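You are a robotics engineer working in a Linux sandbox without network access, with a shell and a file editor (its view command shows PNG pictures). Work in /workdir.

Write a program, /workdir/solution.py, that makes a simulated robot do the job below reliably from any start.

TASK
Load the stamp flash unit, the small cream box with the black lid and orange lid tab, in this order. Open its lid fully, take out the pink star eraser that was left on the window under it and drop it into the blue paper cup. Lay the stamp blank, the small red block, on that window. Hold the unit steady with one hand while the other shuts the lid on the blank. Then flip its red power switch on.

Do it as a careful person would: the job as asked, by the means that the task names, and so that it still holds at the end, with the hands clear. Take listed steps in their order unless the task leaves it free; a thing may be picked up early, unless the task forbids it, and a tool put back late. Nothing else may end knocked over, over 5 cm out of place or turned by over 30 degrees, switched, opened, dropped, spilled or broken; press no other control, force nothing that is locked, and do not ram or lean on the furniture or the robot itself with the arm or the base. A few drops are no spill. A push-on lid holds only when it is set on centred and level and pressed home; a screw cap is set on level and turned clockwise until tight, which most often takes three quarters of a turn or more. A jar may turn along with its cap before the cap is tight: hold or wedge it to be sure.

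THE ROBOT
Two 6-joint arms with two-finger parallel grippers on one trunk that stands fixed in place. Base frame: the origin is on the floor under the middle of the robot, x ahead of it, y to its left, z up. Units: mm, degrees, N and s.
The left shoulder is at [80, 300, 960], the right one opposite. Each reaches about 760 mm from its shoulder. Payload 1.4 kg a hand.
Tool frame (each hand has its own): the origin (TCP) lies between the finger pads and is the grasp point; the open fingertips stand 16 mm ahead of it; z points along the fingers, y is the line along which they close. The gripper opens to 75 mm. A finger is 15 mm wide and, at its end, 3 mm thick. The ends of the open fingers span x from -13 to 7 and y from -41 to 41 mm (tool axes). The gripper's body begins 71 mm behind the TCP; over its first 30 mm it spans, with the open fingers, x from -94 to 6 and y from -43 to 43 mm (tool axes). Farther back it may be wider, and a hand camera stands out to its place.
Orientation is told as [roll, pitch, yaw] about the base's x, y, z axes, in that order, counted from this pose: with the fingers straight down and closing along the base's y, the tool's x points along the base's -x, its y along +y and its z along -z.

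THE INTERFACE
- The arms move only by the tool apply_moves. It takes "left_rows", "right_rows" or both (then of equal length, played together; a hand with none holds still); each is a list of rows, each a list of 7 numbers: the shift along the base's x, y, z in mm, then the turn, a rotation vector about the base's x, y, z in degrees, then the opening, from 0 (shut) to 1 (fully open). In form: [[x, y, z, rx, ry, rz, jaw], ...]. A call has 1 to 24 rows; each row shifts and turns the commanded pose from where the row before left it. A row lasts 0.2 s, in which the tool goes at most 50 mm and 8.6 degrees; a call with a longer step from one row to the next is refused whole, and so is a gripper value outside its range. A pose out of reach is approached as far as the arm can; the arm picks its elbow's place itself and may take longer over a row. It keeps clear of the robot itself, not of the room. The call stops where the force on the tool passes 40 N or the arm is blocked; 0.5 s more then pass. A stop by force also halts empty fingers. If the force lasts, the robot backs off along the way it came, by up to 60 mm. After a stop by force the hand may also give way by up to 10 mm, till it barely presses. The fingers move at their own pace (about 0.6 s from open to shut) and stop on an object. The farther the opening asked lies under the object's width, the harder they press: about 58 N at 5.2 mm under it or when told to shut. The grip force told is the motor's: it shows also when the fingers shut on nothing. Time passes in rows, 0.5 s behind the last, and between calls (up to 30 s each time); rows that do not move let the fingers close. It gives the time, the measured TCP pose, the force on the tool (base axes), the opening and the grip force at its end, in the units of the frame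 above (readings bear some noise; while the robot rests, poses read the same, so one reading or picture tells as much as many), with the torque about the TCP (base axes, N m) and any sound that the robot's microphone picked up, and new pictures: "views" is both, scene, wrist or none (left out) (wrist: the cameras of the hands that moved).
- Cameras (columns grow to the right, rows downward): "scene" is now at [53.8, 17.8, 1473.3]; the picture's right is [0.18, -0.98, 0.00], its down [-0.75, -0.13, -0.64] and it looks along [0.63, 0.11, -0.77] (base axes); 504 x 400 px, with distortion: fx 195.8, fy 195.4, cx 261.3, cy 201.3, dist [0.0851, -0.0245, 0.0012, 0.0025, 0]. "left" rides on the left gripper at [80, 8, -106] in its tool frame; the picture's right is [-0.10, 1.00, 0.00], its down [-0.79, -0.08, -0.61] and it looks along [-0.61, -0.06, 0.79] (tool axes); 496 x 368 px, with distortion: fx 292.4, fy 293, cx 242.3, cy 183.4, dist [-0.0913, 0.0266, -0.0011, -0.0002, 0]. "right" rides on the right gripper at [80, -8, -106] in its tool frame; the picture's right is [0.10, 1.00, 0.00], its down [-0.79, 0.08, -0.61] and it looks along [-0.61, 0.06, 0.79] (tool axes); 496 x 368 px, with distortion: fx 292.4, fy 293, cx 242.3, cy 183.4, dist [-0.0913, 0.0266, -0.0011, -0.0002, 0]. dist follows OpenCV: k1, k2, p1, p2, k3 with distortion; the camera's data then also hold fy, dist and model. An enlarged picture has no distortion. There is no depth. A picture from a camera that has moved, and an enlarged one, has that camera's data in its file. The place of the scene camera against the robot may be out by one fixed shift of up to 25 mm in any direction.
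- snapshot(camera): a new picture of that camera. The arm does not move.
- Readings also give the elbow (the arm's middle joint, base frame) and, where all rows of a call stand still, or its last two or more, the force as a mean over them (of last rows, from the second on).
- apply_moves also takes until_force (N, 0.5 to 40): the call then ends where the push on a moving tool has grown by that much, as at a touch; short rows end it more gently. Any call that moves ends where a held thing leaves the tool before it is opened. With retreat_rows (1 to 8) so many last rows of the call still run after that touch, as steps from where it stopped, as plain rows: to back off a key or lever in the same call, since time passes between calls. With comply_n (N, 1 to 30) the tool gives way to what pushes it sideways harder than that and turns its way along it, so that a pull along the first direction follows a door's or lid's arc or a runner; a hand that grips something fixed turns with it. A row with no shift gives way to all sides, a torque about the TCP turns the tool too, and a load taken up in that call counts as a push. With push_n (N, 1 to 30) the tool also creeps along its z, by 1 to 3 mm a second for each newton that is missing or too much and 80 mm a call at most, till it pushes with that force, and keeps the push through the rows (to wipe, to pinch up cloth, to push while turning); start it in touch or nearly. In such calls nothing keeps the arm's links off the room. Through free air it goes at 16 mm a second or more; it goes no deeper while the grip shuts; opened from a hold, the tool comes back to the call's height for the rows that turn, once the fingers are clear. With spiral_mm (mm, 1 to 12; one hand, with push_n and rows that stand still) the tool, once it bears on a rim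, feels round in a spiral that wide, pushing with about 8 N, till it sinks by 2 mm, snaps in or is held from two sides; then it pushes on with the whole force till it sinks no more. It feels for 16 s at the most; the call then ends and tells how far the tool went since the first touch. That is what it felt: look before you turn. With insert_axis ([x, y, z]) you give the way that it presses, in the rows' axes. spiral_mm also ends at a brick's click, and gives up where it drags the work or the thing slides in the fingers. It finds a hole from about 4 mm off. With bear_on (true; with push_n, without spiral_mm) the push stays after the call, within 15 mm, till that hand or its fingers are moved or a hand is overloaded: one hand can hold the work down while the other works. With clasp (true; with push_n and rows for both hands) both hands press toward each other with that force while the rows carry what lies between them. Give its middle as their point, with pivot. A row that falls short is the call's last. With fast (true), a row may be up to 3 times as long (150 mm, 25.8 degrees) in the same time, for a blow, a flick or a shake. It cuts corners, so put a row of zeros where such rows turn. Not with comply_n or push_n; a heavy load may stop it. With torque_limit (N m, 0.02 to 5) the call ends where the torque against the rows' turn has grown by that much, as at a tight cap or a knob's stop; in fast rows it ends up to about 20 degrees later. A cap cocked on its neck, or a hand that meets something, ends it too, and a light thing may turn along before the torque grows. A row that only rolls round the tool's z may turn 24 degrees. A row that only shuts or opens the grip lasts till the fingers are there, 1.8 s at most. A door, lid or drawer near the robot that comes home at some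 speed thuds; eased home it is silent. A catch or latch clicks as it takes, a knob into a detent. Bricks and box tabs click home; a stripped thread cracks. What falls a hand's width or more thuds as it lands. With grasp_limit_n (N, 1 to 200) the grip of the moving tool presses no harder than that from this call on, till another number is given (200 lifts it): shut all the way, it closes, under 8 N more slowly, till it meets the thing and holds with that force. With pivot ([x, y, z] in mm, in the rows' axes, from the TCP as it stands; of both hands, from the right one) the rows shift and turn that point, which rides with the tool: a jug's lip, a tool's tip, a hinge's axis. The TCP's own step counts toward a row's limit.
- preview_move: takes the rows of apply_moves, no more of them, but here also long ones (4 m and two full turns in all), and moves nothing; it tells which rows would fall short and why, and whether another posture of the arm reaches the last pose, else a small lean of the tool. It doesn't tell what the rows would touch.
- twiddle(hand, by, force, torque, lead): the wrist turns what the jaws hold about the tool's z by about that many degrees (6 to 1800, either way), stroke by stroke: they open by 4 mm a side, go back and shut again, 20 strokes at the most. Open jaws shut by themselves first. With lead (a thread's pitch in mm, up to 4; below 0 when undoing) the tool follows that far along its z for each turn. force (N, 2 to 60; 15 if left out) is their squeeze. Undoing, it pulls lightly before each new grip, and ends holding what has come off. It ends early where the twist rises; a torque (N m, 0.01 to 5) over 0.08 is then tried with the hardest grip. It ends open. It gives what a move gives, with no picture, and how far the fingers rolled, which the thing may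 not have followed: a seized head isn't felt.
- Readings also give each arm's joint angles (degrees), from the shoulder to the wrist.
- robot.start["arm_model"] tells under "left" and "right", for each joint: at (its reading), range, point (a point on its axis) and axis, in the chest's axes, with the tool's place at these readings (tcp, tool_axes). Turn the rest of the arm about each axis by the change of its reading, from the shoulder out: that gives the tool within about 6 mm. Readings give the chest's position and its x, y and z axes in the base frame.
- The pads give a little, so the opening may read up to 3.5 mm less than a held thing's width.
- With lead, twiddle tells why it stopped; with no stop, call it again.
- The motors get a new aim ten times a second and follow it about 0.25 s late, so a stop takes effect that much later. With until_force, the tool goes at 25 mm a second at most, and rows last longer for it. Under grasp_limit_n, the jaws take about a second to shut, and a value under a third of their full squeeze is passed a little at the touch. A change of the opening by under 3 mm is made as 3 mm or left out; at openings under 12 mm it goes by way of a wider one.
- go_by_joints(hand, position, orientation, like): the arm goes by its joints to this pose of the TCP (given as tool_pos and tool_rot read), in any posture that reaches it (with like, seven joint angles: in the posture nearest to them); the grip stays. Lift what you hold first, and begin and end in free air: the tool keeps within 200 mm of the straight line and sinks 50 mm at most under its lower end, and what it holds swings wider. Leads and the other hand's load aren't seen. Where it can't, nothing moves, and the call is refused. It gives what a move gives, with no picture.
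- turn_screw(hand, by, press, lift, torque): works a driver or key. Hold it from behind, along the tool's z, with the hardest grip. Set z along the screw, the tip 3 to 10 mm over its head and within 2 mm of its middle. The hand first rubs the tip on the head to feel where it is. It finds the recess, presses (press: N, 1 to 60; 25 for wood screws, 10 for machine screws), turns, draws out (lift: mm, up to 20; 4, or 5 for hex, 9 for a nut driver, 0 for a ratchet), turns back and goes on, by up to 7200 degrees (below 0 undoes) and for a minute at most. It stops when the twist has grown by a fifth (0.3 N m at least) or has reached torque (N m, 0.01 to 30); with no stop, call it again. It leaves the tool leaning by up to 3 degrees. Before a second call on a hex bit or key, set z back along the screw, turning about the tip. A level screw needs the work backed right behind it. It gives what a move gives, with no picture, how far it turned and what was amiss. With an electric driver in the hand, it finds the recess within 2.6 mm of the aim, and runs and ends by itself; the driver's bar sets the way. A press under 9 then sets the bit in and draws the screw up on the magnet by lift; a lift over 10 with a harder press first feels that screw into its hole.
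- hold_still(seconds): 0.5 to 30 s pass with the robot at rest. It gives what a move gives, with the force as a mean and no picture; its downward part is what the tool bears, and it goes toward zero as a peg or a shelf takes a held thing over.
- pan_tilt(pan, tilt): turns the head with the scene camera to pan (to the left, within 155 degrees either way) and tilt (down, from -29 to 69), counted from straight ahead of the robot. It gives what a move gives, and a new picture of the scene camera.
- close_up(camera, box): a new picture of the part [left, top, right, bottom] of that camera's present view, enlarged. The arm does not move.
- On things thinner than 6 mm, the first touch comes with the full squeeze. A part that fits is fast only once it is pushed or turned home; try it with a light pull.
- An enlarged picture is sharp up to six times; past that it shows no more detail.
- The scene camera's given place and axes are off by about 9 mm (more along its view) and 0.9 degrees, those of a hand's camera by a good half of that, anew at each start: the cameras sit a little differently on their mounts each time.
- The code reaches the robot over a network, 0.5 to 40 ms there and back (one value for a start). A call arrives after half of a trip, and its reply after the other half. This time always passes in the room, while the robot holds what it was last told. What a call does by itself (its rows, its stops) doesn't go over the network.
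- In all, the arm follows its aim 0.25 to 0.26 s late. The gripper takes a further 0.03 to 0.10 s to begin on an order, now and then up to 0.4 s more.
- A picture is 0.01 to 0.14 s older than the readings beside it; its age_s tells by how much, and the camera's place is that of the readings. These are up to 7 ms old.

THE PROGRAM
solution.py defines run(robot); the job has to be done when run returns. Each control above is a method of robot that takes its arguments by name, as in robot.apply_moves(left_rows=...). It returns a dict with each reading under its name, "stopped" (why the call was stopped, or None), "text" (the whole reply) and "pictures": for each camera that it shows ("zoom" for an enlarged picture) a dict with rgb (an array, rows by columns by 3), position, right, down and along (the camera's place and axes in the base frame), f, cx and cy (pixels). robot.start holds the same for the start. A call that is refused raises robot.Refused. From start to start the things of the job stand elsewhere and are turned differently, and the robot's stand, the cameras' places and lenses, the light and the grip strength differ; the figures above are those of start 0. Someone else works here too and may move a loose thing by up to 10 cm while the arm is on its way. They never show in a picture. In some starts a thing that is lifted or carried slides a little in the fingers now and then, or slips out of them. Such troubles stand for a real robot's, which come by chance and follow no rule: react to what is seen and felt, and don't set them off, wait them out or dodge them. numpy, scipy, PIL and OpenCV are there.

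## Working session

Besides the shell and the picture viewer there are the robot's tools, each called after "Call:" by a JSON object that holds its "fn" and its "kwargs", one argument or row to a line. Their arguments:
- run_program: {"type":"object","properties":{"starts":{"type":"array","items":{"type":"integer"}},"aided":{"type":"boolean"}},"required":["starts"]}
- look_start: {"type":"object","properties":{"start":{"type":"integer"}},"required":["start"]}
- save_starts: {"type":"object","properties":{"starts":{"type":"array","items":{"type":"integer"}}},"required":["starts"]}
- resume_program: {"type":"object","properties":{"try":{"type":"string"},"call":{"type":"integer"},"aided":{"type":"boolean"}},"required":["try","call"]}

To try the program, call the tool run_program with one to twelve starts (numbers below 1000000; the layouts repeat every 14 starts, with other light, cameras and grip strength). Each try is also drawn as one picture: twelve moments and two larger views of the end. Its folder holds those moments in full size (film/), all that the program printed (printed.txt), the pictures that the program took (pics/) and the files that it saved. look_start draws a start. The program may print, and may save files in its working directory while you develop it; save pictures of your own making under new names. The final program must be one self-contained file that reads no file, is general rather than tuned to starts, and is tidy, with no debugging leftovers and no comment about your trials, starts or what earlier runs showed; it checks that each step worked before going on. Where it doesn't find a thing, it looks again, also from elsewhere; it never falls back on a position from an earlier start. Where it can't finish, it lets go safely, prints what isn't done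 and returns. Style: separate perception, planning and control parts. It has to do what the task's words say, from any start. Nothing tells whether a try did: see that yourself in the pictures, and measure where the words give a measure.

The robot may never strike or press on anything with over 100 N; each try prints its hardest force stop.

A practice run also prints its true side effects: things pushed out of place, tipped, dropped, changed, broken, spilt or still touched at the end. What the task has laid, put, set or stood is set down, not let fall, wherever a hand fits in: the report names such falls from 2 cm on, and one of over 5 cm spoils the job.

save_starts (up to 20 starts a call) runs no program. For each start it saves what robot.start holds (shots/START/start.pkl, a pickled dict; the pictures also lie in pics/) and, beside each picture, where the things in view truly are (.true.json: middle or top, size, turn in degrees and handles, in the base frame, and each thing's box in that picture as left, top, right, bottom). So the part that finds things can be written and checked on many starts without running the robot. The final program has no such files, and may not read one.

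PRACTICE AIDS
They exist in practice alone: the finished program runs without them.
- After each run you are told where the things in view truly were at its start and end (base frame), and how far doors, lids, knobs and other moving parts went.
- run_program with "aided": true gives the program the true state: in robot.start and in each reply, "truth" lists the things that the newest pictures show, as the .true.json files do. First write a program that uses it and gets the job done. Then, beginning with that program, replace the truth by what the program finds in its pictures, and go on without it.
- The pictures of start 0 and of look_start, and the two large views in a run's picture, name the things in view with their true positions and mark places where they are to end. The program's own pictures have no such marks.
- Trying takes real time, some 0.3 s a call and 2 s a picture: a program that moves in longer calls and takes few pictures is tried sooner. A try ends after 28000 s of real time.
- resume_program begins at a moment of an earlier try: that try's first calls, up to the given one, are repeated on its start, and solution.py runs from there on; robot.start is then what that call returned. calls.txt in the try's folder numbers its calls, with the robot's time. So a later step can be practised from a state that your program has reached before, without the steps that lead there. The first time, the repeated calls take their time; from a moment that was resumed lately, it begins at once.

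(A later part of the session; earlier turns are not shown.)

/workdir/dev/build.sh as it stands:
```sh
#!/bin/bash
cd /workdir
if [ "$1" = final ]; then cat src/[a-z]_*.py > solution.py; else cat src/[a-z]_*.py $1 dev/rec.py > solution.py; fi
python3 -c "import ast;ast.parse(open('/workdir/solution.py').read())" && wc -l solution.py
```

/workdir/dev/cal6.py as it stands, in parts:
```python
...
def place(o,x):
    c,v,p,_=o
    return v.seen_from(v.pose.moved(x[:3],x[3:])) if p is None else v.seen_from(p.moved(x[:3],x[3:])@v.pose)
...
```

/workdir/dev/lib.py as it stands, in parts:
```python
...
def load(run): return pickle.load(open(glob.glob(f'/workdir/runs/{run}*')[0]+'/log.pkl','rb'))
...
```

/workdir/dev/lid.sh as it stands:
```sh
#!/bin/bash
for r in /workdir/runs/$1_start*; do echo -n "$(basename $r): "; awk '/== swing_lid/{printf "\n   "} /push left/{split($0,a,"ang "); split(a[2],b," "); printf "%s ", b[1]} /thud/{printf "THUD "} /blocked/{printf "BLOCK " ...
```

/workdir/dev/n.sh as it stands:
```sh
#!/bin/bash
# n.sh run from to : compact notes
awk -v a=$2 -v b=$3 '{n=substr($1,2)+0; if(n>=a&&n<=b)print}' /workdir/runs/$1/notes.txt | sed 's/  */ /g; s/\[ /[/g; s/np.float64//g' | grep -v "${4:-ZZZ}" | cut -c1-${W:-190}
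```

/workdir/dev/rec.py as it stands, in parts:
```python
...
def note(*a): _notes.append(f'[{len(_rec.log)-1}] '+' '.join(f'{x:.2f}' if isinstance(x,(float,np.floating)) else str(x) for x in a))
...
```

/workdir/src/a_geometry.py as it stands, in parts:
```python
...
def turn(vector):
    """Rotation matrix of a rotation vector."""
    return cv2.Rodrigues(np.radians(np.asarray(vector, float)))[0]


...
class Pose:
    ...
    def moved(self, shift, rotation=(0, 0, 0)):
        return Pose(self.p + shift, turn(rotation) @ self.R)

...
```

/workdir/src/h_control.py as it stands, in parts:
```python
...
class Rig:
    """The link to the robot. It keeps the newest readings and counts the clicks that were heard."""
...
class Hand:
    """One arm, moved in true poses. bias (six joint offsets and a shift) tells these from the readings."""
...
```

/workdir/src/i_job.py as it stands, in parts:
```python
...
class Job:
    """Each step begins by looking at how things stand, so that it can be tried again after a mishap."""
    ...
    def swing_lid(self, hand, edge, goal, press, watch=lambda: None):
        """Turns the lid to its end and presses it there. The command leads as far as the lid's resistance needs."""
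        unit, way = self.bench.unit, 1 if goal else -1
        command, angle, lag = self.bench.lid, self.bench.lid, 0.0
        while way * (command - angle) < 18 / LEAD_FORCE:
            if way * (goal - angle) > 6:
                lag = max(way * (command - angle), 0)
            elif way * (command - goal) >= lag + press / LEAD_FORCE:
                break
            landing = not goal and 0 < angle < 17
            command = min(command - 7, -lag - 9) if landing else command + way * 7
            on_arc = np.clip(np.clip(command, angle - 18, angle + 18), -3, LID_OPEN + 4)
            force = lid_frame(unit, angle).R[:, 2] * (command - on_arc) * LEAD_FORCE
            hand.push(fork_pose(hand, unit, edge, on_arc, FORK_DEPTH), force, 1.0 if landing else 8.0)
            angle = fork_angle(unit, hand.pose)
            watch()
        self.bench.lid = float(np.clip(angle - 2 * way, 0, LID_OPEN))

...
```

Call:
{"fn": "run_program", "kwargs": {
  "starts": [32,33,37,38],
  "aided": true
}}

```text
start 32: the program ran to its end; ended at 313 s after 190 calls; force stops 0; side effects: none; picture: runs/018_start32/film.png
truly, at the start (base frame, mm): flash unit lid middle [733.0, 63.0, 991.0], turned to -0.0 degrees (shut 0.0, open 100.0); treat cup middle [567.0, -211.0, 915.0], turned 147.0 degrees; stamp blank middle [595.0, 232.0, 891.0], turned -72.0 degrees; stamp flash unit middle [720.0, 50.0, 931.0], turned -45.0 degrees; stamp flash unit power switch middle [597.0, 26.0, 916.0], turned to -0.0 degrees (shut 0.0, open 48.0); bunting flag middle [575.0, -320.0, 880.0], its own corners [[510.0, -265.0, 880.0], [510.0, -375.0, 880.0], [640.0, -375.0, 880.0], [640.0, -265.0, 880.0]], 100% lying open; sign pouch middle [574.0, 494.0, 882.0],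 turned -93.0 degrees; sign pouch middle [570.0, 500.0, 881.0], turned -91.0 degrees; heat bench ribbon spool drawer middle [681.0, -248.0, 759.0], slid to 0.0 (shut 0.0, open 315.0); mini notebook drawer middle [681.0, 418.0, 759.0], slid to 0.0 (shut 0.0, open 315.0); bar tack machine power switch middle [687.0, -470.0, 984.0], turned to -0.0 degrees (shut 0.0, open 48.0); presser foot middle [760.0, -226.0, 995.0], slid to 30.0 (shut 0.0, open 30.0); stamp flash unit flash button middle [724.0, -45.0, 964.0], slid to -0.0 (shut 0.0, open 3.0)
truly, at the end (base frame, mm): flash unit lid middle [733.0, 63.0, 992.0], turned to 0.2 degrees (shut 0.0, open 100.0); treat cup middle [567.0, -211.0, 915.0], turned 147.0 degrees; stamp flash unit middle [720.0, 50.0, 931.0], turned -45.0 degrees; stamp flash unit power switch middle [598.0, 27.0, 928.0], turned to 48.0 degrees (shut 0.0, open 48.0); bunting flag middle [575.0, -320.0, 880.0], its own corners [[510.0, -265.0, 880.0], [510.0, -375.0, 880.0], [640.0, -375.0, 880.0], [640.0, -265.0, 880.0]], 100% lying open; sign pouch middle [574.0, 494.0, 882.0], turned -93.0 degrees; sign pouch middle [570.0, 500.0, 881.0], turned -91.0 degrees; bar tack machine power switch middle [687.0, -470.0, 984.0], turned to -0.0 degrees (shut 0.0, open 48.0); bar tack machine sew button middle [682.0, -390.0, 934.0], slid to -0.0 (shut 0.0, open 3.0); laminator power switch middle [680.0, 525.0, 934.0], turned to -0.0 degrees (shut 0.0, open 48.0); thread reel middle [750.0, -390.0, 1154.0], turned -90.0 degrees; tacker handwheel middle [750.0, -523.0, 1085.0], turned to 0.0 degrees (shut 0.0, open 360.0); tacker needle bar middle [750.0, -255.0, 1026.0], slid to -0.0 (shut 0.0, open 40.0)
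truly, parts that move: flash unit lid turns from 0 (shut) to 100 (open) degrees: -0 at the start, -0 to 100 on the way, 0.2 at the end; stamp flash unit power switch turns from 0 (shut) to 48 (open) degrees: -0 at the start, -0 to 48 on the way, 48 at the end; heat bench ribbon spool drawer slides from 0 (shut) to 315 (open) mm: 0 at the start, 0 to 0 on the way, 0 at the end; mini notebook drawer slides from 0 (shut) to 315 (open) mm: 0 at the start, 0 to 0 on the way, 0 at the end; bar tack machine power switch turns from 0 (shut) to 48 (open) degrees: -0 at the start, -0 to -0 on the way, -0 at the end; presser foot slides from 0 (shut) to 30 (open) mm: 30 at the start, 30 to 30 on the way, 30 at the end; stamp flash unit flash button slides from 0 (shut) to 3 (open) mm: -0 at the start, -0 to -0 on the way, -0 at the end; laminator power switch turns from 0 (shut) to 48 (open) degrees: -0 at the start, -0 to -0 on the way, -0 at the end
Done: the eraser is in the cup, the blank lies under the shut lid, and the unit is on.

start 33: the program ran to its end; ended at 304 s after 186 calls; force stops 0; side effects: none; picture: runs/018_start33/film.png
truly, at the start (base frame, mm): flash unit lid middle [633.0, -87.0, 991.0], turned to -0.0 degrees (shut 0.0, open 100.0); treat cup middle [473.0, -353.0, 915.0], turned 45.0 degrees; stamp blank middle [479.0, 183.0, 891.0], turned 119.0 degrees; stamp flash unit middle [620.0, -100.0, 931.0], turned -45.0 degrees; stamp flash unit power switch middle [497.0, -124.0, 916.0], turned to -0.0 degrees (shut 0.0, open 48.0); sign pouch middle [470.0, 350.0, 881.0], turned -91.0 degrees; sign pouch middle [474.0, 344.0, 882.0], turned -93.0 degrees; bunting flag middle [475.0, -470.0, 880.0], its own corners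 [[410.0, -415.0, 880.0], [410.0, -525.0, 880.0], [540.0, -525.0, 880.0], [540.0, -415.0, 880.0]], 100% lying open; laminator power switch middle [580.0, 375.0, 934.0], turned to -0.0 degrees (shut 0.0, open 48.0); mini notebook drawer middle [581.0, 268.0, 759.0], slid to 0.0 (shut 0.0, open 315.0); heat bench ribbon spool drawer middle [581.0, -398.0, 759.0], slid to 0.0 (shut 0.0, open 315.0); stamp flash unit flash button middle [624.0, -195.0, 964.0], slid to -0.0 (shut 0.0, open 3.0); bar tack machine sew button middle [582.0, -540.0, 934.0], slid to -0.0 (shut 0.0, open 3.0); presser foot middle [660.0, -376.0, 995.0], slid to 30.0 (shut 0.0, open 30.0); laminator middle [710.0, 340.0, 960.0], turned -90.0 degrees; bar tack machine power switch middle [587.0, -620.0, 984.0], turned to -0.0 degrees (shut 0.0, open 48.0)
truly, at the end (base frame, mm): flash unit lid middle [633.0, -87.0, 992.0], turned to 0.2 degrees (shut 0.0, open 100.0); treat cup middle [473.0, -353.0, 915.0], turned 45.0 degrees; stamp blank middle [624.0, -99.0, 971.0], turned 144.0 degrees; stamp flash unit middle [620.0, -100.0, 931.0], turned -45.0 degrees; stamp flash unit power switch middle [498.0, -123.0, 928.0], turned to 48.0 degrees (shut 0.0, open 48.0); sign pouch middle [470.0, 350.0, 881.0], turned -91.0 degrees; sign pouch middle [474.0, 344.0, 882.0], turned -93.0 degrees; bunting flag middle [475.0, -470.0, 880.0], its own corners [[410.0, -415.0, 880.0], [410.0, -525.0, 880.0], [540.0, -525.0, 880.0], [540.0, -415.0, 880.0]], 100% lying open; laminator power switch middle [580.0, 375.0, 934.0], turned to -0.0 degrees (shut 0.0, open 48.0); tacker needle bar middle [650.0, -405.0, 1026.0], slid to -0.0 (shut 0.0, open 40.0); bar tack machine sew button middle [582.0, -540.0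, 934.0], slid to -0.0 (shut 0.0, open 3.0); presser foot middle [660.0, -376.0, 995.0], slid to 30.0 (shut 0.0, open 30.0); thread reel middle [650.0, -540.0, 1154.0], turned -90.0 degrees; bar tack machine power switch middle [587.0, -620.0, 984.0], turned to -0.0 degrees (shut 0.0, open 48.0); stamp flash unit flash button middle [624.0, -195.0, 964.0], slid to -0.0 (shut 0.0, open 3.0); laminator middle [710.0, 340.0, 960.0], turned -90.0 degrees
truly, parts that move: flash unit lid turns from 0 (shut) to 100 (open) degrees: -0 at the start, -0 to 100 on the way, 0.2 at the end; stamp flash unit power switch turns from 0 (shut) to 48 (open) degrees: -0 at the start, -0 to 48 on the way, 48 at the end; laminator power switch turns from 0 (shut) to 48 (open) degrees: -0 at the start, -0 to -0 on the way, -0 at the end; mini notebook drawer slides from 0 (shut) to 315 (open) mm: 0 at the start, 0 to 0 on the way, 0 at the end; heat bench ribbon spool drawer slides from 0 (shut) to 315 (open) mm: 0 at the start, 0 to 0 on the way, 0 at the end; stamp flash unit flash button slides from 0 (shut) to 3 (open) mm: -0 at the start, -0 to -0 on the way, -0 at the end; bar tack machine sew button slides from 0 (shut) to 3 (open) mm: -0 at the start, -0 to -0 on the way, -0 at the end; presser foot slides from 0 (shut) to 30 (open) mm: 30 at the start, 30 to 30 on the way, 30 at the end
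Done: the eraser is in the cup, the blank lies under the shut lid, and the unit is on.

start 37: the program ran to its end; ended at 288 s after 181 calls; force stops 0; side effects: none; picture: runs/018_start37/film.png
truly, at the start (base frame, mm): flash unit lid middle [633.0, 63.0, 991.0], turned to -0.0 degrees (shut 0.0, open 100.0); treat cup middle [502.0, -200.0, 915.0], turned 37.0 degrees; stamp blank middle [435.0, 272.0, 891.0], turned 107.0 degrees; stamp flash unit middle [620.0, 50.0, 931.0], turned -45.0 degrees; stamp flash unit power switch middle [497.0, 26.0, 916.0], turned to -0.0 degrees (shut 0.0, open 48.0); bunting flag middle [475.0, -320.0, 880.0], its own corners [[410.0, -265.0, 880.0], [410.0, -375.0, 880.0], [540.0, -375.0, 880.0], [540.0, -265.0, 880.0]], 100% lying open; sign pouch middle [474.0, 494.0, 882.0], turned -93.0 degrees; sign pouch middle [470.0, 500.0, 881.0], turned -91.0 degrees; bar tack machine sew button middle [582.0, -390.0, 934.0], slid to -0.0 (shut 0.0, open 3.0); heat bench ribbon spool drawer middle [581.0, -248.0, 759.0], slid to 0.0 (shut 0.0, open 315.0); mini notebook drawer middle [581.0, 418.0, 759.0], slid to 0.0 (shut 0.0, open 315.0); bar tack machine power switch middle [587.0, -470.0, 984.0], turned to -0.0 degrees (shut 0.0, open 48.0); laminator power switch middle [580.0, 525.0, 934.0], turned to -0.0 degrees (shut 0.0, open 48.0); presser foot middle [660.0, -226.0, 995.0], slid to 30.0 (shut 0.0, open 30.0); stamp flash unit flash button middle [624.0, -45.0, 964.0], slid to -0.0 (shut 0.0, open 3.0); thread reel middle [650.0, -390.0, 1154.0], turned -90.0 degrees
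truly, at the end (base frame, mm): flash unit lid middle [633.0, 63.0, 992.0], turned to 0.2 degrees (shut 0.0, open 100.0); treat cup middle [502.0, -201.0, 915.0], turned 37.0 degrees; stamp flash unit middle [620.0, 50.0, 931.0], turned -45.0 degrees; stamp flash unit power switch middle [498.0, 27.0, 928.0], turned to 48.0 degrees (shut 0.0, open 48.0); bunting flag middle [475.0, -320.0, 880.0], its own corners [[410.0, -265.0, 880.0], [410.0, -375.0, 880.0], [540.0, -375.0, 880.0], [540.0, -265.0, 880.0]], 100% lying open; sign pouch middle [474.0, 494.0, 882.0], turned -93.0 degrees; sign pouch middle [470.0, 500.0, 881.0], turned -91.0 degrees; bar tack machine power switch middle [587.0, -470.0, 984.0], turned to -0.0 degrees (shut 0.0, open 48.0); bar tack machine sew button middle [582.0, -390.0, 934.0], slid to -0.0 (shut 0.0, open 3.0); laminator power switch middle [580.0, 525.0, 934.0], turned to -0.0 degrees (shut 0.0, open 48.0); thread reel middle [650.0, -390.0, 1154.0], turned -90.0 degrees; tacker handwheel middle [650.0, -523.0, 1085.0], turned to 0.0 degrees (shut 0.0, open 360.0); tacker needle bar middle [650.0, -255.0, 1026.0], slid to -0.0 (shut 0.0, open 40.0); presser foot middle [660.0, -226.0, 995.0], slid to 30.0 (shut 0.0, open 30.0); laminator middle [710.0, 490.0, 960.0], turned -90.0 degrees; mini notebook drawer middle [581.0, 418.0, 759.0], slid to 0.0 (shut 0.0, open 315.0)
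truly, parts that move: flash unit lid turns from 0 (shut) to 100 (open) degrees: -0 at the start, -0 to 100 on the way, 0.2 at the end; stamp flash unit power switch turns from 0 (shut) to 48 (open) degrees: -0 at the start, -0 to 48 on the way, 48 at the end; bar tack machine sew button slides from 0 (shut) to 3 (open) mm: -0 at the start, -0 to -0 on the way, -0 at the end; heat bench ribbon spool drawer slides from 0 (shut) to 315 (open) mm: 0 at the start, 0 to 0 on the way, 0 at the end; mini notebook drawer slides from 0 (shut) to 315 (open) mm: 0 at the start, 0 to 0 on the way, 0 at the end; bar tack machine power switch turns from 0 (shut) to 48 (open) degrees: -0 at the start, -0 to -0 on the way, -0 at the end; laminator power switch turns from 0 (shut) to 48 (open) degrees: -0 at the start, -0 to -0 on the way, -0 at the end; presser foot slides from 0 (shut) to 30 (open) mm: 30 at the start, 30 to 30 on the way, 30 at the end
Done: the eraser is in the cup, the blank lies under the shut lid, and the unit is on.

start 38: the program ran to its end; ended at 287 s after 182 calls; force stops 0; side effects: none; picture: runs/018_start38/film.png
truly, at the start (base frame, mm): flash unit lid middle [633.0, -37.0, 991.0], turned to -0.0 degrees (shut 0.0, open 100.0); treat cup middle [468.0, -240.0, 915.0], turned 0.0 degrees; stamp blank middle [444.0, 141.0, 891.0], turned 136.0 degrees; stamp flash unit middle [620.0, -50.0, 931.0], turned -45.0 degrees; stamp flash unit power switch middle [497.0, -74.0, 916.0], turned to -0.0 degrees (shut 0.0, open 48.0); sign pouch middle [470.0, 400.0, 881.0], turned -91.0 degrees; sign pouch middle [474.0, 394.0, 882.0], turned -93.0 degrees; bunting flag middle [475.0, -420.0, 880.0], its own corners [[410.0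, -365.0, 880.0], [410.0, -475.0, 880.0], [540.0, -475.0, 880.0], [540.0, -365.0, 880.0]], 100% lying open; mini notebook drawer middle [581.0, 318.0, 759.0], slid to 0.0 (shut 0.0, open 315.0); heat bench ribbon spool drawer middle [581.0, -348.0, 759.0], slid to 0.0 (shut 0.0, open 315.0); bar tack machine sew button middle [582.0, -490.0, 934.0], slid to -0.0 (shut 0.0, open 3.0); stamp flash unit flash button middle [624.0, -145.0, 964.0], slid to -0.0 (shut 0.0, open 3.0); presser foot middle [660.0, -326.0, 995.0], slid to 30.0 (shut 0.0, open 30.0); bar tack machine power switch middle [587.0, -570.0, 984.0], turned to -0.0 degrees (shut 0.0, open 48.0); laminator middle [710.0, 390.0, 960.0], turned -90.0 degrees
truly, at the end (base frame, mm): flash unit lid middle [633.0, -37.0, 992.0], turned to 0.2 degrees (shut 0.0, open 100.0); treat cup middle [468.0, -240.0, 915.0], turned 0.0 degrees; stamp flash unit middle [620.0, -50.0, 931.0], turned -45.0 degrees; stamp flash unit power switch middle [498.0, -73.0, 928.0], turned to 48.0 degrees (shut 0.0, open 48.0); bunting flag middle [475.0, -420.0, 880.0], its own corners [[410.0, -365.0, 880.0], [410.0, -475.0, 880.0], [540.0, -475.0, 880.0], [540.0, -365.0, 880.0]], 100% lying open; sign pouch middle [470.0, 400.0, 881.0], turned -91.0 degrees; sign pouch middle [474.0, 394.0, 882.0], turned -93.0 degrees; laminator power switch middle [580.0, 425.0, 934.0], turned to -0.0 degrees (shut 0.0, open 48.0); bar tack machine sew button middle [582.0, -490.0, 934.0], slid to -0.0 (shut 0.0, open 3.0); bar tack machine power switch middle [587.0, -570.0, 984.0], turned to -0.0 degrees (shut 0.0, open 48.0); tacker needle bar middle [650.0, -355.0, 1026.0], slid to -0.0 (shut 0.0, open 40.0); thread reel middle [650.0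, -490.0, 1154.0], turned -90.0 degrees; presser foot middle [660.0, -326.0, 995.0], slid to 30.0 (shut 0.0, open 30.0); tacker handwheel middle [650.0, -623.0, 1085.0], turned to 0.0 degrees (shut 0.0, open 360.0); laminator middle [710.0, 390.0, 960.0], turned -90.0 degrees; stamp flash unit flash button middle [624.0, -145.0, 964.0], slid to -0.0 (shut 0.0, open 3.0)
truly, parts that move: flash unit lid turns from 0 (shut) to 100 (open) degrees: -0 at the start, -0 to 100 on the way, 0.2 at the end; stamp flash unit power switch turns from 0 (shut) to 48 (open) degrees: -0 at the start, -0 to 48 on the way, 48 at the end; mini notebook drawer slides from 0 (shut) to 315 (open) mm: 0 at the start, 0 to 0 on the way, 0 at the end; heat bench ribbon spool drawer slides from 0 (shut) to 315 (open) mm: 0 at the start, 0 to 0 on the way, 0 at the end; bar tack machine sew button slides from 0 (shut) to 3 (open) mm: -0 at the start, -0 to -0 on the way, -0 at the end; stamp flash unit flash button slides from 0 (shut) to 3 (open) mm: -0 at the start, -0 to -0 on the way, -0 at the end; presser foot slides from 0 (shut) to 30 (open) mm: 30 at the start, 30 to 30 on the way, 30 at the end; bar tack machine power switch turns from 0 (shut) to 48 (open) degrees: -0 at the start, -0 to -0 on the way, -0 at the end
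Done: the eraser is in the cup, the blank lies under the shut lid, and the unit is on.
```

```bash
cd /workdir; dev/lid.sh 018; grep -h "PRINT\|!" runs/018*/notes.txt | grep -v "held thing" | cut -c1-100
```

```text
018_start32: 
   0.5 6.9 14.2 21.6 28.1 34.2 41.5 48.7 56.8 64.2 71.8 79.1 86.4 93.7 101.0 102.2 
   97.6 89.7 81.2 72.9 64.1 54.7 47.1 38.6 30.0 23.2 16.7 -1.1 -1.5 -1.9 
018_start33: 
   0.4 9.8 10.8 17.8 24.3 30.3 35.6 46.0 56.2 64.7 72.9 81.7 88.6 96.3 102.7 103.5 
   96.8 89.2 83.0 78.1 72.3 65.0 59.5 52.4 46.0 34.3 24.0 17.1 9.7 THUD -0.9 -1.5 -2.1 
018_start37: 
   0.9 4.6 11.3 18.6 25.8 31.7 36.6 50.6 59.3 65.9 73.2 81.1 88.9 96.0 101.2 101.8 
   96.4 89.7 82.0 75.4 69.2 62.7 55.7 51.0 44.3 35.7 21.8 14.8 -0.5 -0.9 -1.4 
018_start38: 
   0.7 5.7 11.9 18.4 25.5 32.0 38.5 46.5 57.2 64.9 72.3 79.9 87.8 95.4 101.0 101.6 
   96.8 89.5 81.3 72.9 64.1 55.3 46.9 38.9 31.8 26.3 22.0 14.8 -1.5 -2.0 -2.6 
[183]    ! {'heard': 'click'}
[190] PRINT Done: the eraser is in the cup, the blank lies under the shut lid, and the unit is on.
[144]    ! {'heard': 'thud'}
[179]    ! {'heard': 'click'}
[186] PRINT Done: the eraser is in the cup, the blank lies under the shut lid, and the unit is on.
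[174]    ! {'heard': 'click'}
[181] PRINT Done: the eraser is in the cup, the blank lies under the shut lid, and the unit is on.
[182] PRINT Done: the eraser is in the cup, the blank lies under the shut lid, and the unit is on.
```

```bash
cd /workdir; python3 - <<'E'
import pickle,numpy as np
L=pickle.load(open('runs/017_start21/log.pkl','rb'))
print(L[0][2]['arm_model']['left']['range'])
for i in range(101,110):
    n,k,r=L[i]
    print(i,n,r.get('left_joint angles'),r.get('left_tool_pos'),r.get('left_tool_rot'), r.get('left_ft_force'), np.sum(k.get('left_rows',[[0]*7]),0)[:6].round(1))
print(L[106][2]['text'][:900])
E
grep -l "out of reach" runs/01[0-8]*/notes.txt
```

```text
[[-148.0, 173.0], [-88.0, 118.0], [0.0, 0.0], [2.0, 175.0], [-88.0, 88.0], [2.0, 178.0], [-118.0, 118.0]]
101 apply_moves [29.6, 42.2, 0.0, 58.0, 6.2, 88.8, 0.3] [638.1, -33.0, 1061.1] [-2.1, -73.6, -28.6] [-2.7, 1.3, 0.7] [  48.9 -178.9  107.5  -15.4  -19.7    4.5]
102 snapshot None None None None [0 0 0 0 0 0]
103 apply_moves [29.3, 51.3, 0.0, 53.1, 3.0, 88.8, 0.6] [663.2, -43.6, 1007.8] [-3.2, -72.5, -27.3] [-6.5, 3.6, -1.3] [ 28.   -8.5 -51.5  -0.    1.    0.4]
104 apply_moves [29.3, 52.1, 0.0, 51.6, 3.4, 88.8, 0.7] [666.1, -45.0, 1009.2] [-3.3, -72.8, -27.1] [-5.2, 2.6, -0.3] [ 1.3 -1.1  2.1 -0.3 -0.4 -0.1]
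105 apply_moves [29.3, 52.3, 0.0, 53.9, -1.9, 88.8, 0.7] [670.6, -47.9, 1008.4] [-3.8, -75.6, -26.6] [3.9, -1.6, 3.0] [ -1.4   0.8 -22.2   0.4   0.7   0. ]
106 apply_moves [29.4, 52.2, 0.0, 53.9, -2.2, 88.9, 0.6] [670.8, -48.6, 1010.5] [-3.7, -76.1, -26.8] [1.5, -1.4, 0.9] [0. 0. 0. 0. 0. 0.]
107 hold_still [29.4, 52.3, 0.0, 53.9, -2.2, 88.9, 0.6] [670.8, -48.6, 1010.5] [-3.7, -76.1, -26.8] [1.2, -0.7, 0.7] [0 0 0 0 0 0]
108 apply_moves [29.3, 43.2, 0.0, 65.7, -0.8, 88.7, 0.7] [639.0, -30.1, 1013.3] [-3.4, -71.8, -27.1] [3.7, -2.9, -0.9] [-28.2  16.8  39.1   1.4   3.   -0.1]
109 apply_moves [-20.7, -21.1, 0.0, 113.8, 39.8, 86.9, -1.2] [362.3, 405.6, 1059.9] [-1.8, -47.6, 19.0] [2.6, -0.3, 1.8] [-280.6  434.8   36.3    0.6   24.4   47.9]
time: 160.9
left_tool_pos: [670.8, -48.6, 1010.5]
left_tool_rot: [-3.7, -76.1, -26.8]
left_ft_force: [1.5, -1.4, 0.9]
left_mean force: [1.94, -1.18, 0.26]
left_wrist_torque: [0.02, -0.07, 0.0]
left_finger_gap: 57.3
left_grasp_force: 0.1
left_joint angles: [29.4, 52.2, 0.0, 53.9, -2.2, 88.9, 0.6]
left_elbow: [259.1, 187.9, 1122.0]
left hand out of reach, approached as far as the arm can: row 1 (row 1: the arm can't take that pose from this posture; short by 0.0 mm and 4.0 degrees)
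right_tool_pos: [363.8, -398.1, 1075.7]
right_tool_rot: [-2.9, -43.6, -15.9]
right_ft_force: [0.5, -0.8, 2.1]
right_mean force: [1.51, -0.29, 0.81]
right_wrist_torque: [-0.04, -0.03, 0.02]
right_finger_gap: 74.9
right_grasp_force: 0.0
right_joint angles: [-16.6, -17.1, 0.0, 105.3, 48.2, 92.4, -0.5]
right_elbow: [4.8, -283.8, 1212.0]
left joints allow a turn about the tool's z of: [120.0, -110.0]
chest position: 
runs/017_start21/notes.txt
```

```bash
cd /workdir; dev/n.sh 017_start21 82 112; grep -h "grasp " runs/01[678]*/notes.txt | sed 's/  */ /g' | awk 'NR%2==0' | cut -c1-120
```

```text
[82] travel right err [0.9 -1.6 2.1]
[83] gap right 75.00 74.90 0.10
[83] pink True
[83] == lay_blank 0 t 123.30
[83] == open_lid 0 t 123.30
[84] fit_unit True [668.7 -53.3 881.1] -44.70 lid 99.59 -24.00 share 0.98 bod119/123 but18/18 dis28/28 lev10/10 lid85/87 pla22/23 tab30/32 win72/72
[86] thing blank True [596.6 132.8 881.1] u [-182.1 81.5 0. ] -36 0
[86] grasp left tilt 45.00 w 30.60 rel 70.00 pitch 0 to [0. 5. 80.] az -35.79 -29.75
[86] == take 0 t 123.30
[87] travel left err [-1.1 -0.1 -1.1]
[88] fix left OK [-158.6 -41.7 174.6] d [1.8 0.6 0.7] [-0.3 -0.3 0.4] x [0.2 0. 0. 0. ] share 0.87 bod115/120 but21/23 dis0/13 lev10/12 lid50/53 pla2/20 tab0/0 win90/90
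[88] grasp left tilt 45.00 w 30.60 rel 70.00 pitch 0 to [0. 5. 80.] az -35.79 -29.75
[89] travel left err [-0.4 0.7 -3.6]
[90] settle left [-209.1 77.3 80.9] err [-0.3 0.6 -1.9] [0.1 -0.1 0.1] n 1
[91] fix left OK [-208.9 77.6 79.1] d [0.5 -0.3 0.1] [0.3 -0.2 -0.8] x [0.3 1. 1.2 -0.7] share 0.64 bla36/36 bla9/9 bod56/129 but0/0 lev4/6 lid50/55 win21/41
[92] settle left [-197. 80.9 48.9] err [0.4 -0.2 1.9] [-0.1 -0.6 -0.3] n 1
[93] fix left OK [-197.4 83.7 51.3] d [-0.8 2.9 0.5] [-0.3 0. 0.6] x [-0. 0.1 -0.6 0.3] share 0.64 bla36/36 bla9/9 bod38/82 but0/0 lev1/1 lid42/47 win0/23
[96] settle left [-185.8 82.1 26.9] err [0.8 0.6 0.4] [0.2 -0.4 0.1] n 3
[99] gap left 0.00 31.40 26.50
[100] == set_down 0 t 148.10
[101] travel left err [1.6 -0.9 6.8]
[102] hold [1.8 -0.4 1.8 -1.5] share 0.97 bla23/24 bla16/16
[102] fix left OK [-35.8 -7.1 168.4] d [-0.2 -2.5 -2.9] [0.4 0.1 -0.1] x [-0.4 0. 0. 0. ] share 0.84 bod26/51 but17/23 lid110/114 tab13/13 win25/26
[104] settle left [-9.1 3. 117. ] err [1.2 0.9 -0.7] [0.1 -0.1 0.1] n 2
[106] ! {'left hand out of reach, approached as far as the arm can': "row 1 (row 1: the arm can't take that pose from this posture; short by 0.0 mm and 4.0 degrees)"}
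[107] gap left 57.40 57.30 0.10
[109] travel left err [-2.8 2.2 -26. ]
[110] gap left 75.00 74.90 0.00
[112] thing blank True [680.7 -59. 961.1] u [12.5 4.4 80. ] 152 0
[112] == shut_lid 0 t 170.60
[60] grasp right tilt 55.00 w 34.00 rel 55.00 pitch 0 to [ 93. -233.7 90. ] az 17.92 -5.11
[96] grasp left tilt 50.00 w 53.00 rel 80.00 pitch 0 to [-0. 5. 80.] az 0.31 -33.70
[55] grasp right tilt 50.00 w 34.00 rel 50.00 pitch 0 to [ 69.5 -272.6 90. ] az 17.87 -1.98
[88] grasp left tilt 45.00 w 30.60 rel 60.00 pitch 0 to [ 0. 5. 80.] az -12.34 -33.43
[54] grasp left tilt 70.00 w 34.00 rel 70.00 pitch 0 to [ 55.7 -220. 90. ] az -17.54 -37.55
[88] grasp left tilt 45.00 w 53.00 rel 70.00 pitch 0 to [ 0. 5. 80.] az 0.75 -18.96
[55] grasp right tilt 55.00 w 34.00 rel 55.00 pitch 0 to [ -11. -264. 90.] az 18.92 0.94
[88] grasp left tilt 45.00 w 30.60 rel 75.00 pitch 0 to [-0. 5. 80.] az -45.76 -33.42
[53] grasp left tilt 70.00 w 34.00 rel 80.00 pitch 0 to [ 76.6 -292.1 90. ] az -18.08 -45.73
[84] grasp left tilt 45.00 w 53.00 rel 70.00 pitch 0 to [ 0. 5. 80.] az 17.32 -21.54
[54] grasp right tilt 50.00 w 34.00 rel 50.00 pitch 0 to [ 75.3 -282.5 90. ] az 17.96 -5.28
[84] grasp left tilt 45.00 w 30.60 rel 65.00 pitch 0 to [-0. 5. 80.] az -60.50 -34.29
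[55] grasp right tilt 60.00 w 34.00 rel 60.00 pitch 0 to [ 73.8 -223.1 90. ] az 18.17 4.09
[88] grasp left tilt 45.00 w 30.60 rel 70.00 pitch 0 to [ 0. 5. 80.] az -35.79 -29.75
[57] grasp left tilt 70.00 w 34.00 rel 75.00 pitch 0 to [ 54. -241.3 90. ] az -17.85 -43.06
[92] grasp left tilt 45.00 w 53.00 rel 70.00 pitch 0 to [-0. 5. 80.] az -52.73 -22.62
[102] grasp left tilt 45.00 w 30.60 rel 70.00 pitch 0 to [ 0. 5. 80.] az 36.00 -22.62
[55] grasp left tilt 60.00 w 34.00 rel 65.00 pitch 0 to [ 93.5 -259.8 90. ] az -17.25 -47.53
[84] grasp left tilt 45.00 w 53.00 rel 50.00 pitch 0 to [ 0. 5. 80.] az 17.86 -23.05
[55] grasp right tilt 50.00 w 34.00 rel 50.00 pitch 0 to [ 27. -241.2 90. ] az 18.04 6.64
[88] grasp right tilt 45.00 w 53.00 rel 50.00 pitch 0 to [-0. 5. 80.] az 46.35 22.52
[55] grasp left tilt 70.00 w 34.00 rel 80.00 pitch 0 to [ 76.8 -292.1 90. ] az -17.38 -43.91
[90] grasp left tilt 45.00 w 53.00 rel 70.00 pitch 0 to [ 0. 5. 80.] az 18.27 -18.71
[57] grasp right tilt 45.00 w 34.00 rel 45.00 pitch 0 to [ 75.2 -282.4 90. ] az 18.13 -8.27
[89] grasp left tilt 45.00 w 30.60 rel 65.00 pitch 0 to [-0. 5. 80.] az -60.40 -35.24
[56] grasp right tilt 60.00 w 34.00 rel 60.00 pitch 0 to [ 93.4 -259.8 90. ] az 18.15 12.33
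[85] grasp left tilt 45.00 w 53.00 rel 50.00 pitch 0 to [ 0. 5. 80.] az 17.25 -25.56
[57] grasp right tilt 50.00 w 34.00 rel 50.00 pitch 0 to [ 27. -241.3 90. ] az 17.43 11.71
[85] grasp right tilt 45.00 w 53.00 rel 50.00 pitch 0 to [-0. 5. 80.] az 45.44 26.58
```

```bash
cd /workdir/dev; sed -i 's/force, 1.0 if landing else 8.0)/force, 0.7 if landing else 8.0)/' ../src/i_job.py
cat > e_slip.py <<'E'


# experiment: drop each thing once in mid carry, and mislead the belief about the cup once
_rng=np.random.default_rng(); _dropped=set(); _state={'hand':None}
_travel0=Hand.travel
def _travel(self,goal,obstacles):
    _state['hand']=self if self.load and self.load.name not in _dropped else None
    try: return _travel0(self,goal,obstacles)
    finally: _state['hand']=None
Hand.travel=_travel
_call0=Rig.call
def _call(self,control,**k):
    h=_state['hand']
    if h and control=='apply_moves':
        rows=k[h.side+'_rows']; n=len(rows); i=int(_rng.integers(0,max(1,n-5)))
        for r in rows[i:i+2]: r[6]=0.75
        _dropped.add(h.load.name); _state['hand']=None; note('DROP',h.load.name,i,n)
    return _call0(self,control,**k)
Rig.call=_call
_drop0=Job.drop_in_cup
def drop_in_cup(self,hand,tilt):
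    if 'eraser' in _dropped and 'cup' not in _dropped:
        _dropped.add('cup'); a=_rng.uniform(0,360); d=_rng.uniform(40,100)
        self.bench.cup.place=self.bench.cup.place.moved(turn(Z*a)@X*d); note('CUP',a,d)
    return _drop0(self,hand,tilt)
Job.drop_in_cup=drop_in_cup
def shut_lid(self): pass
def switch_on(self): pass
Job.shut_lid=shut_lid; Job.switch_on=switch_on
E
./build.sh dev/e_slip.py
```

```text
1733 solution.py
```

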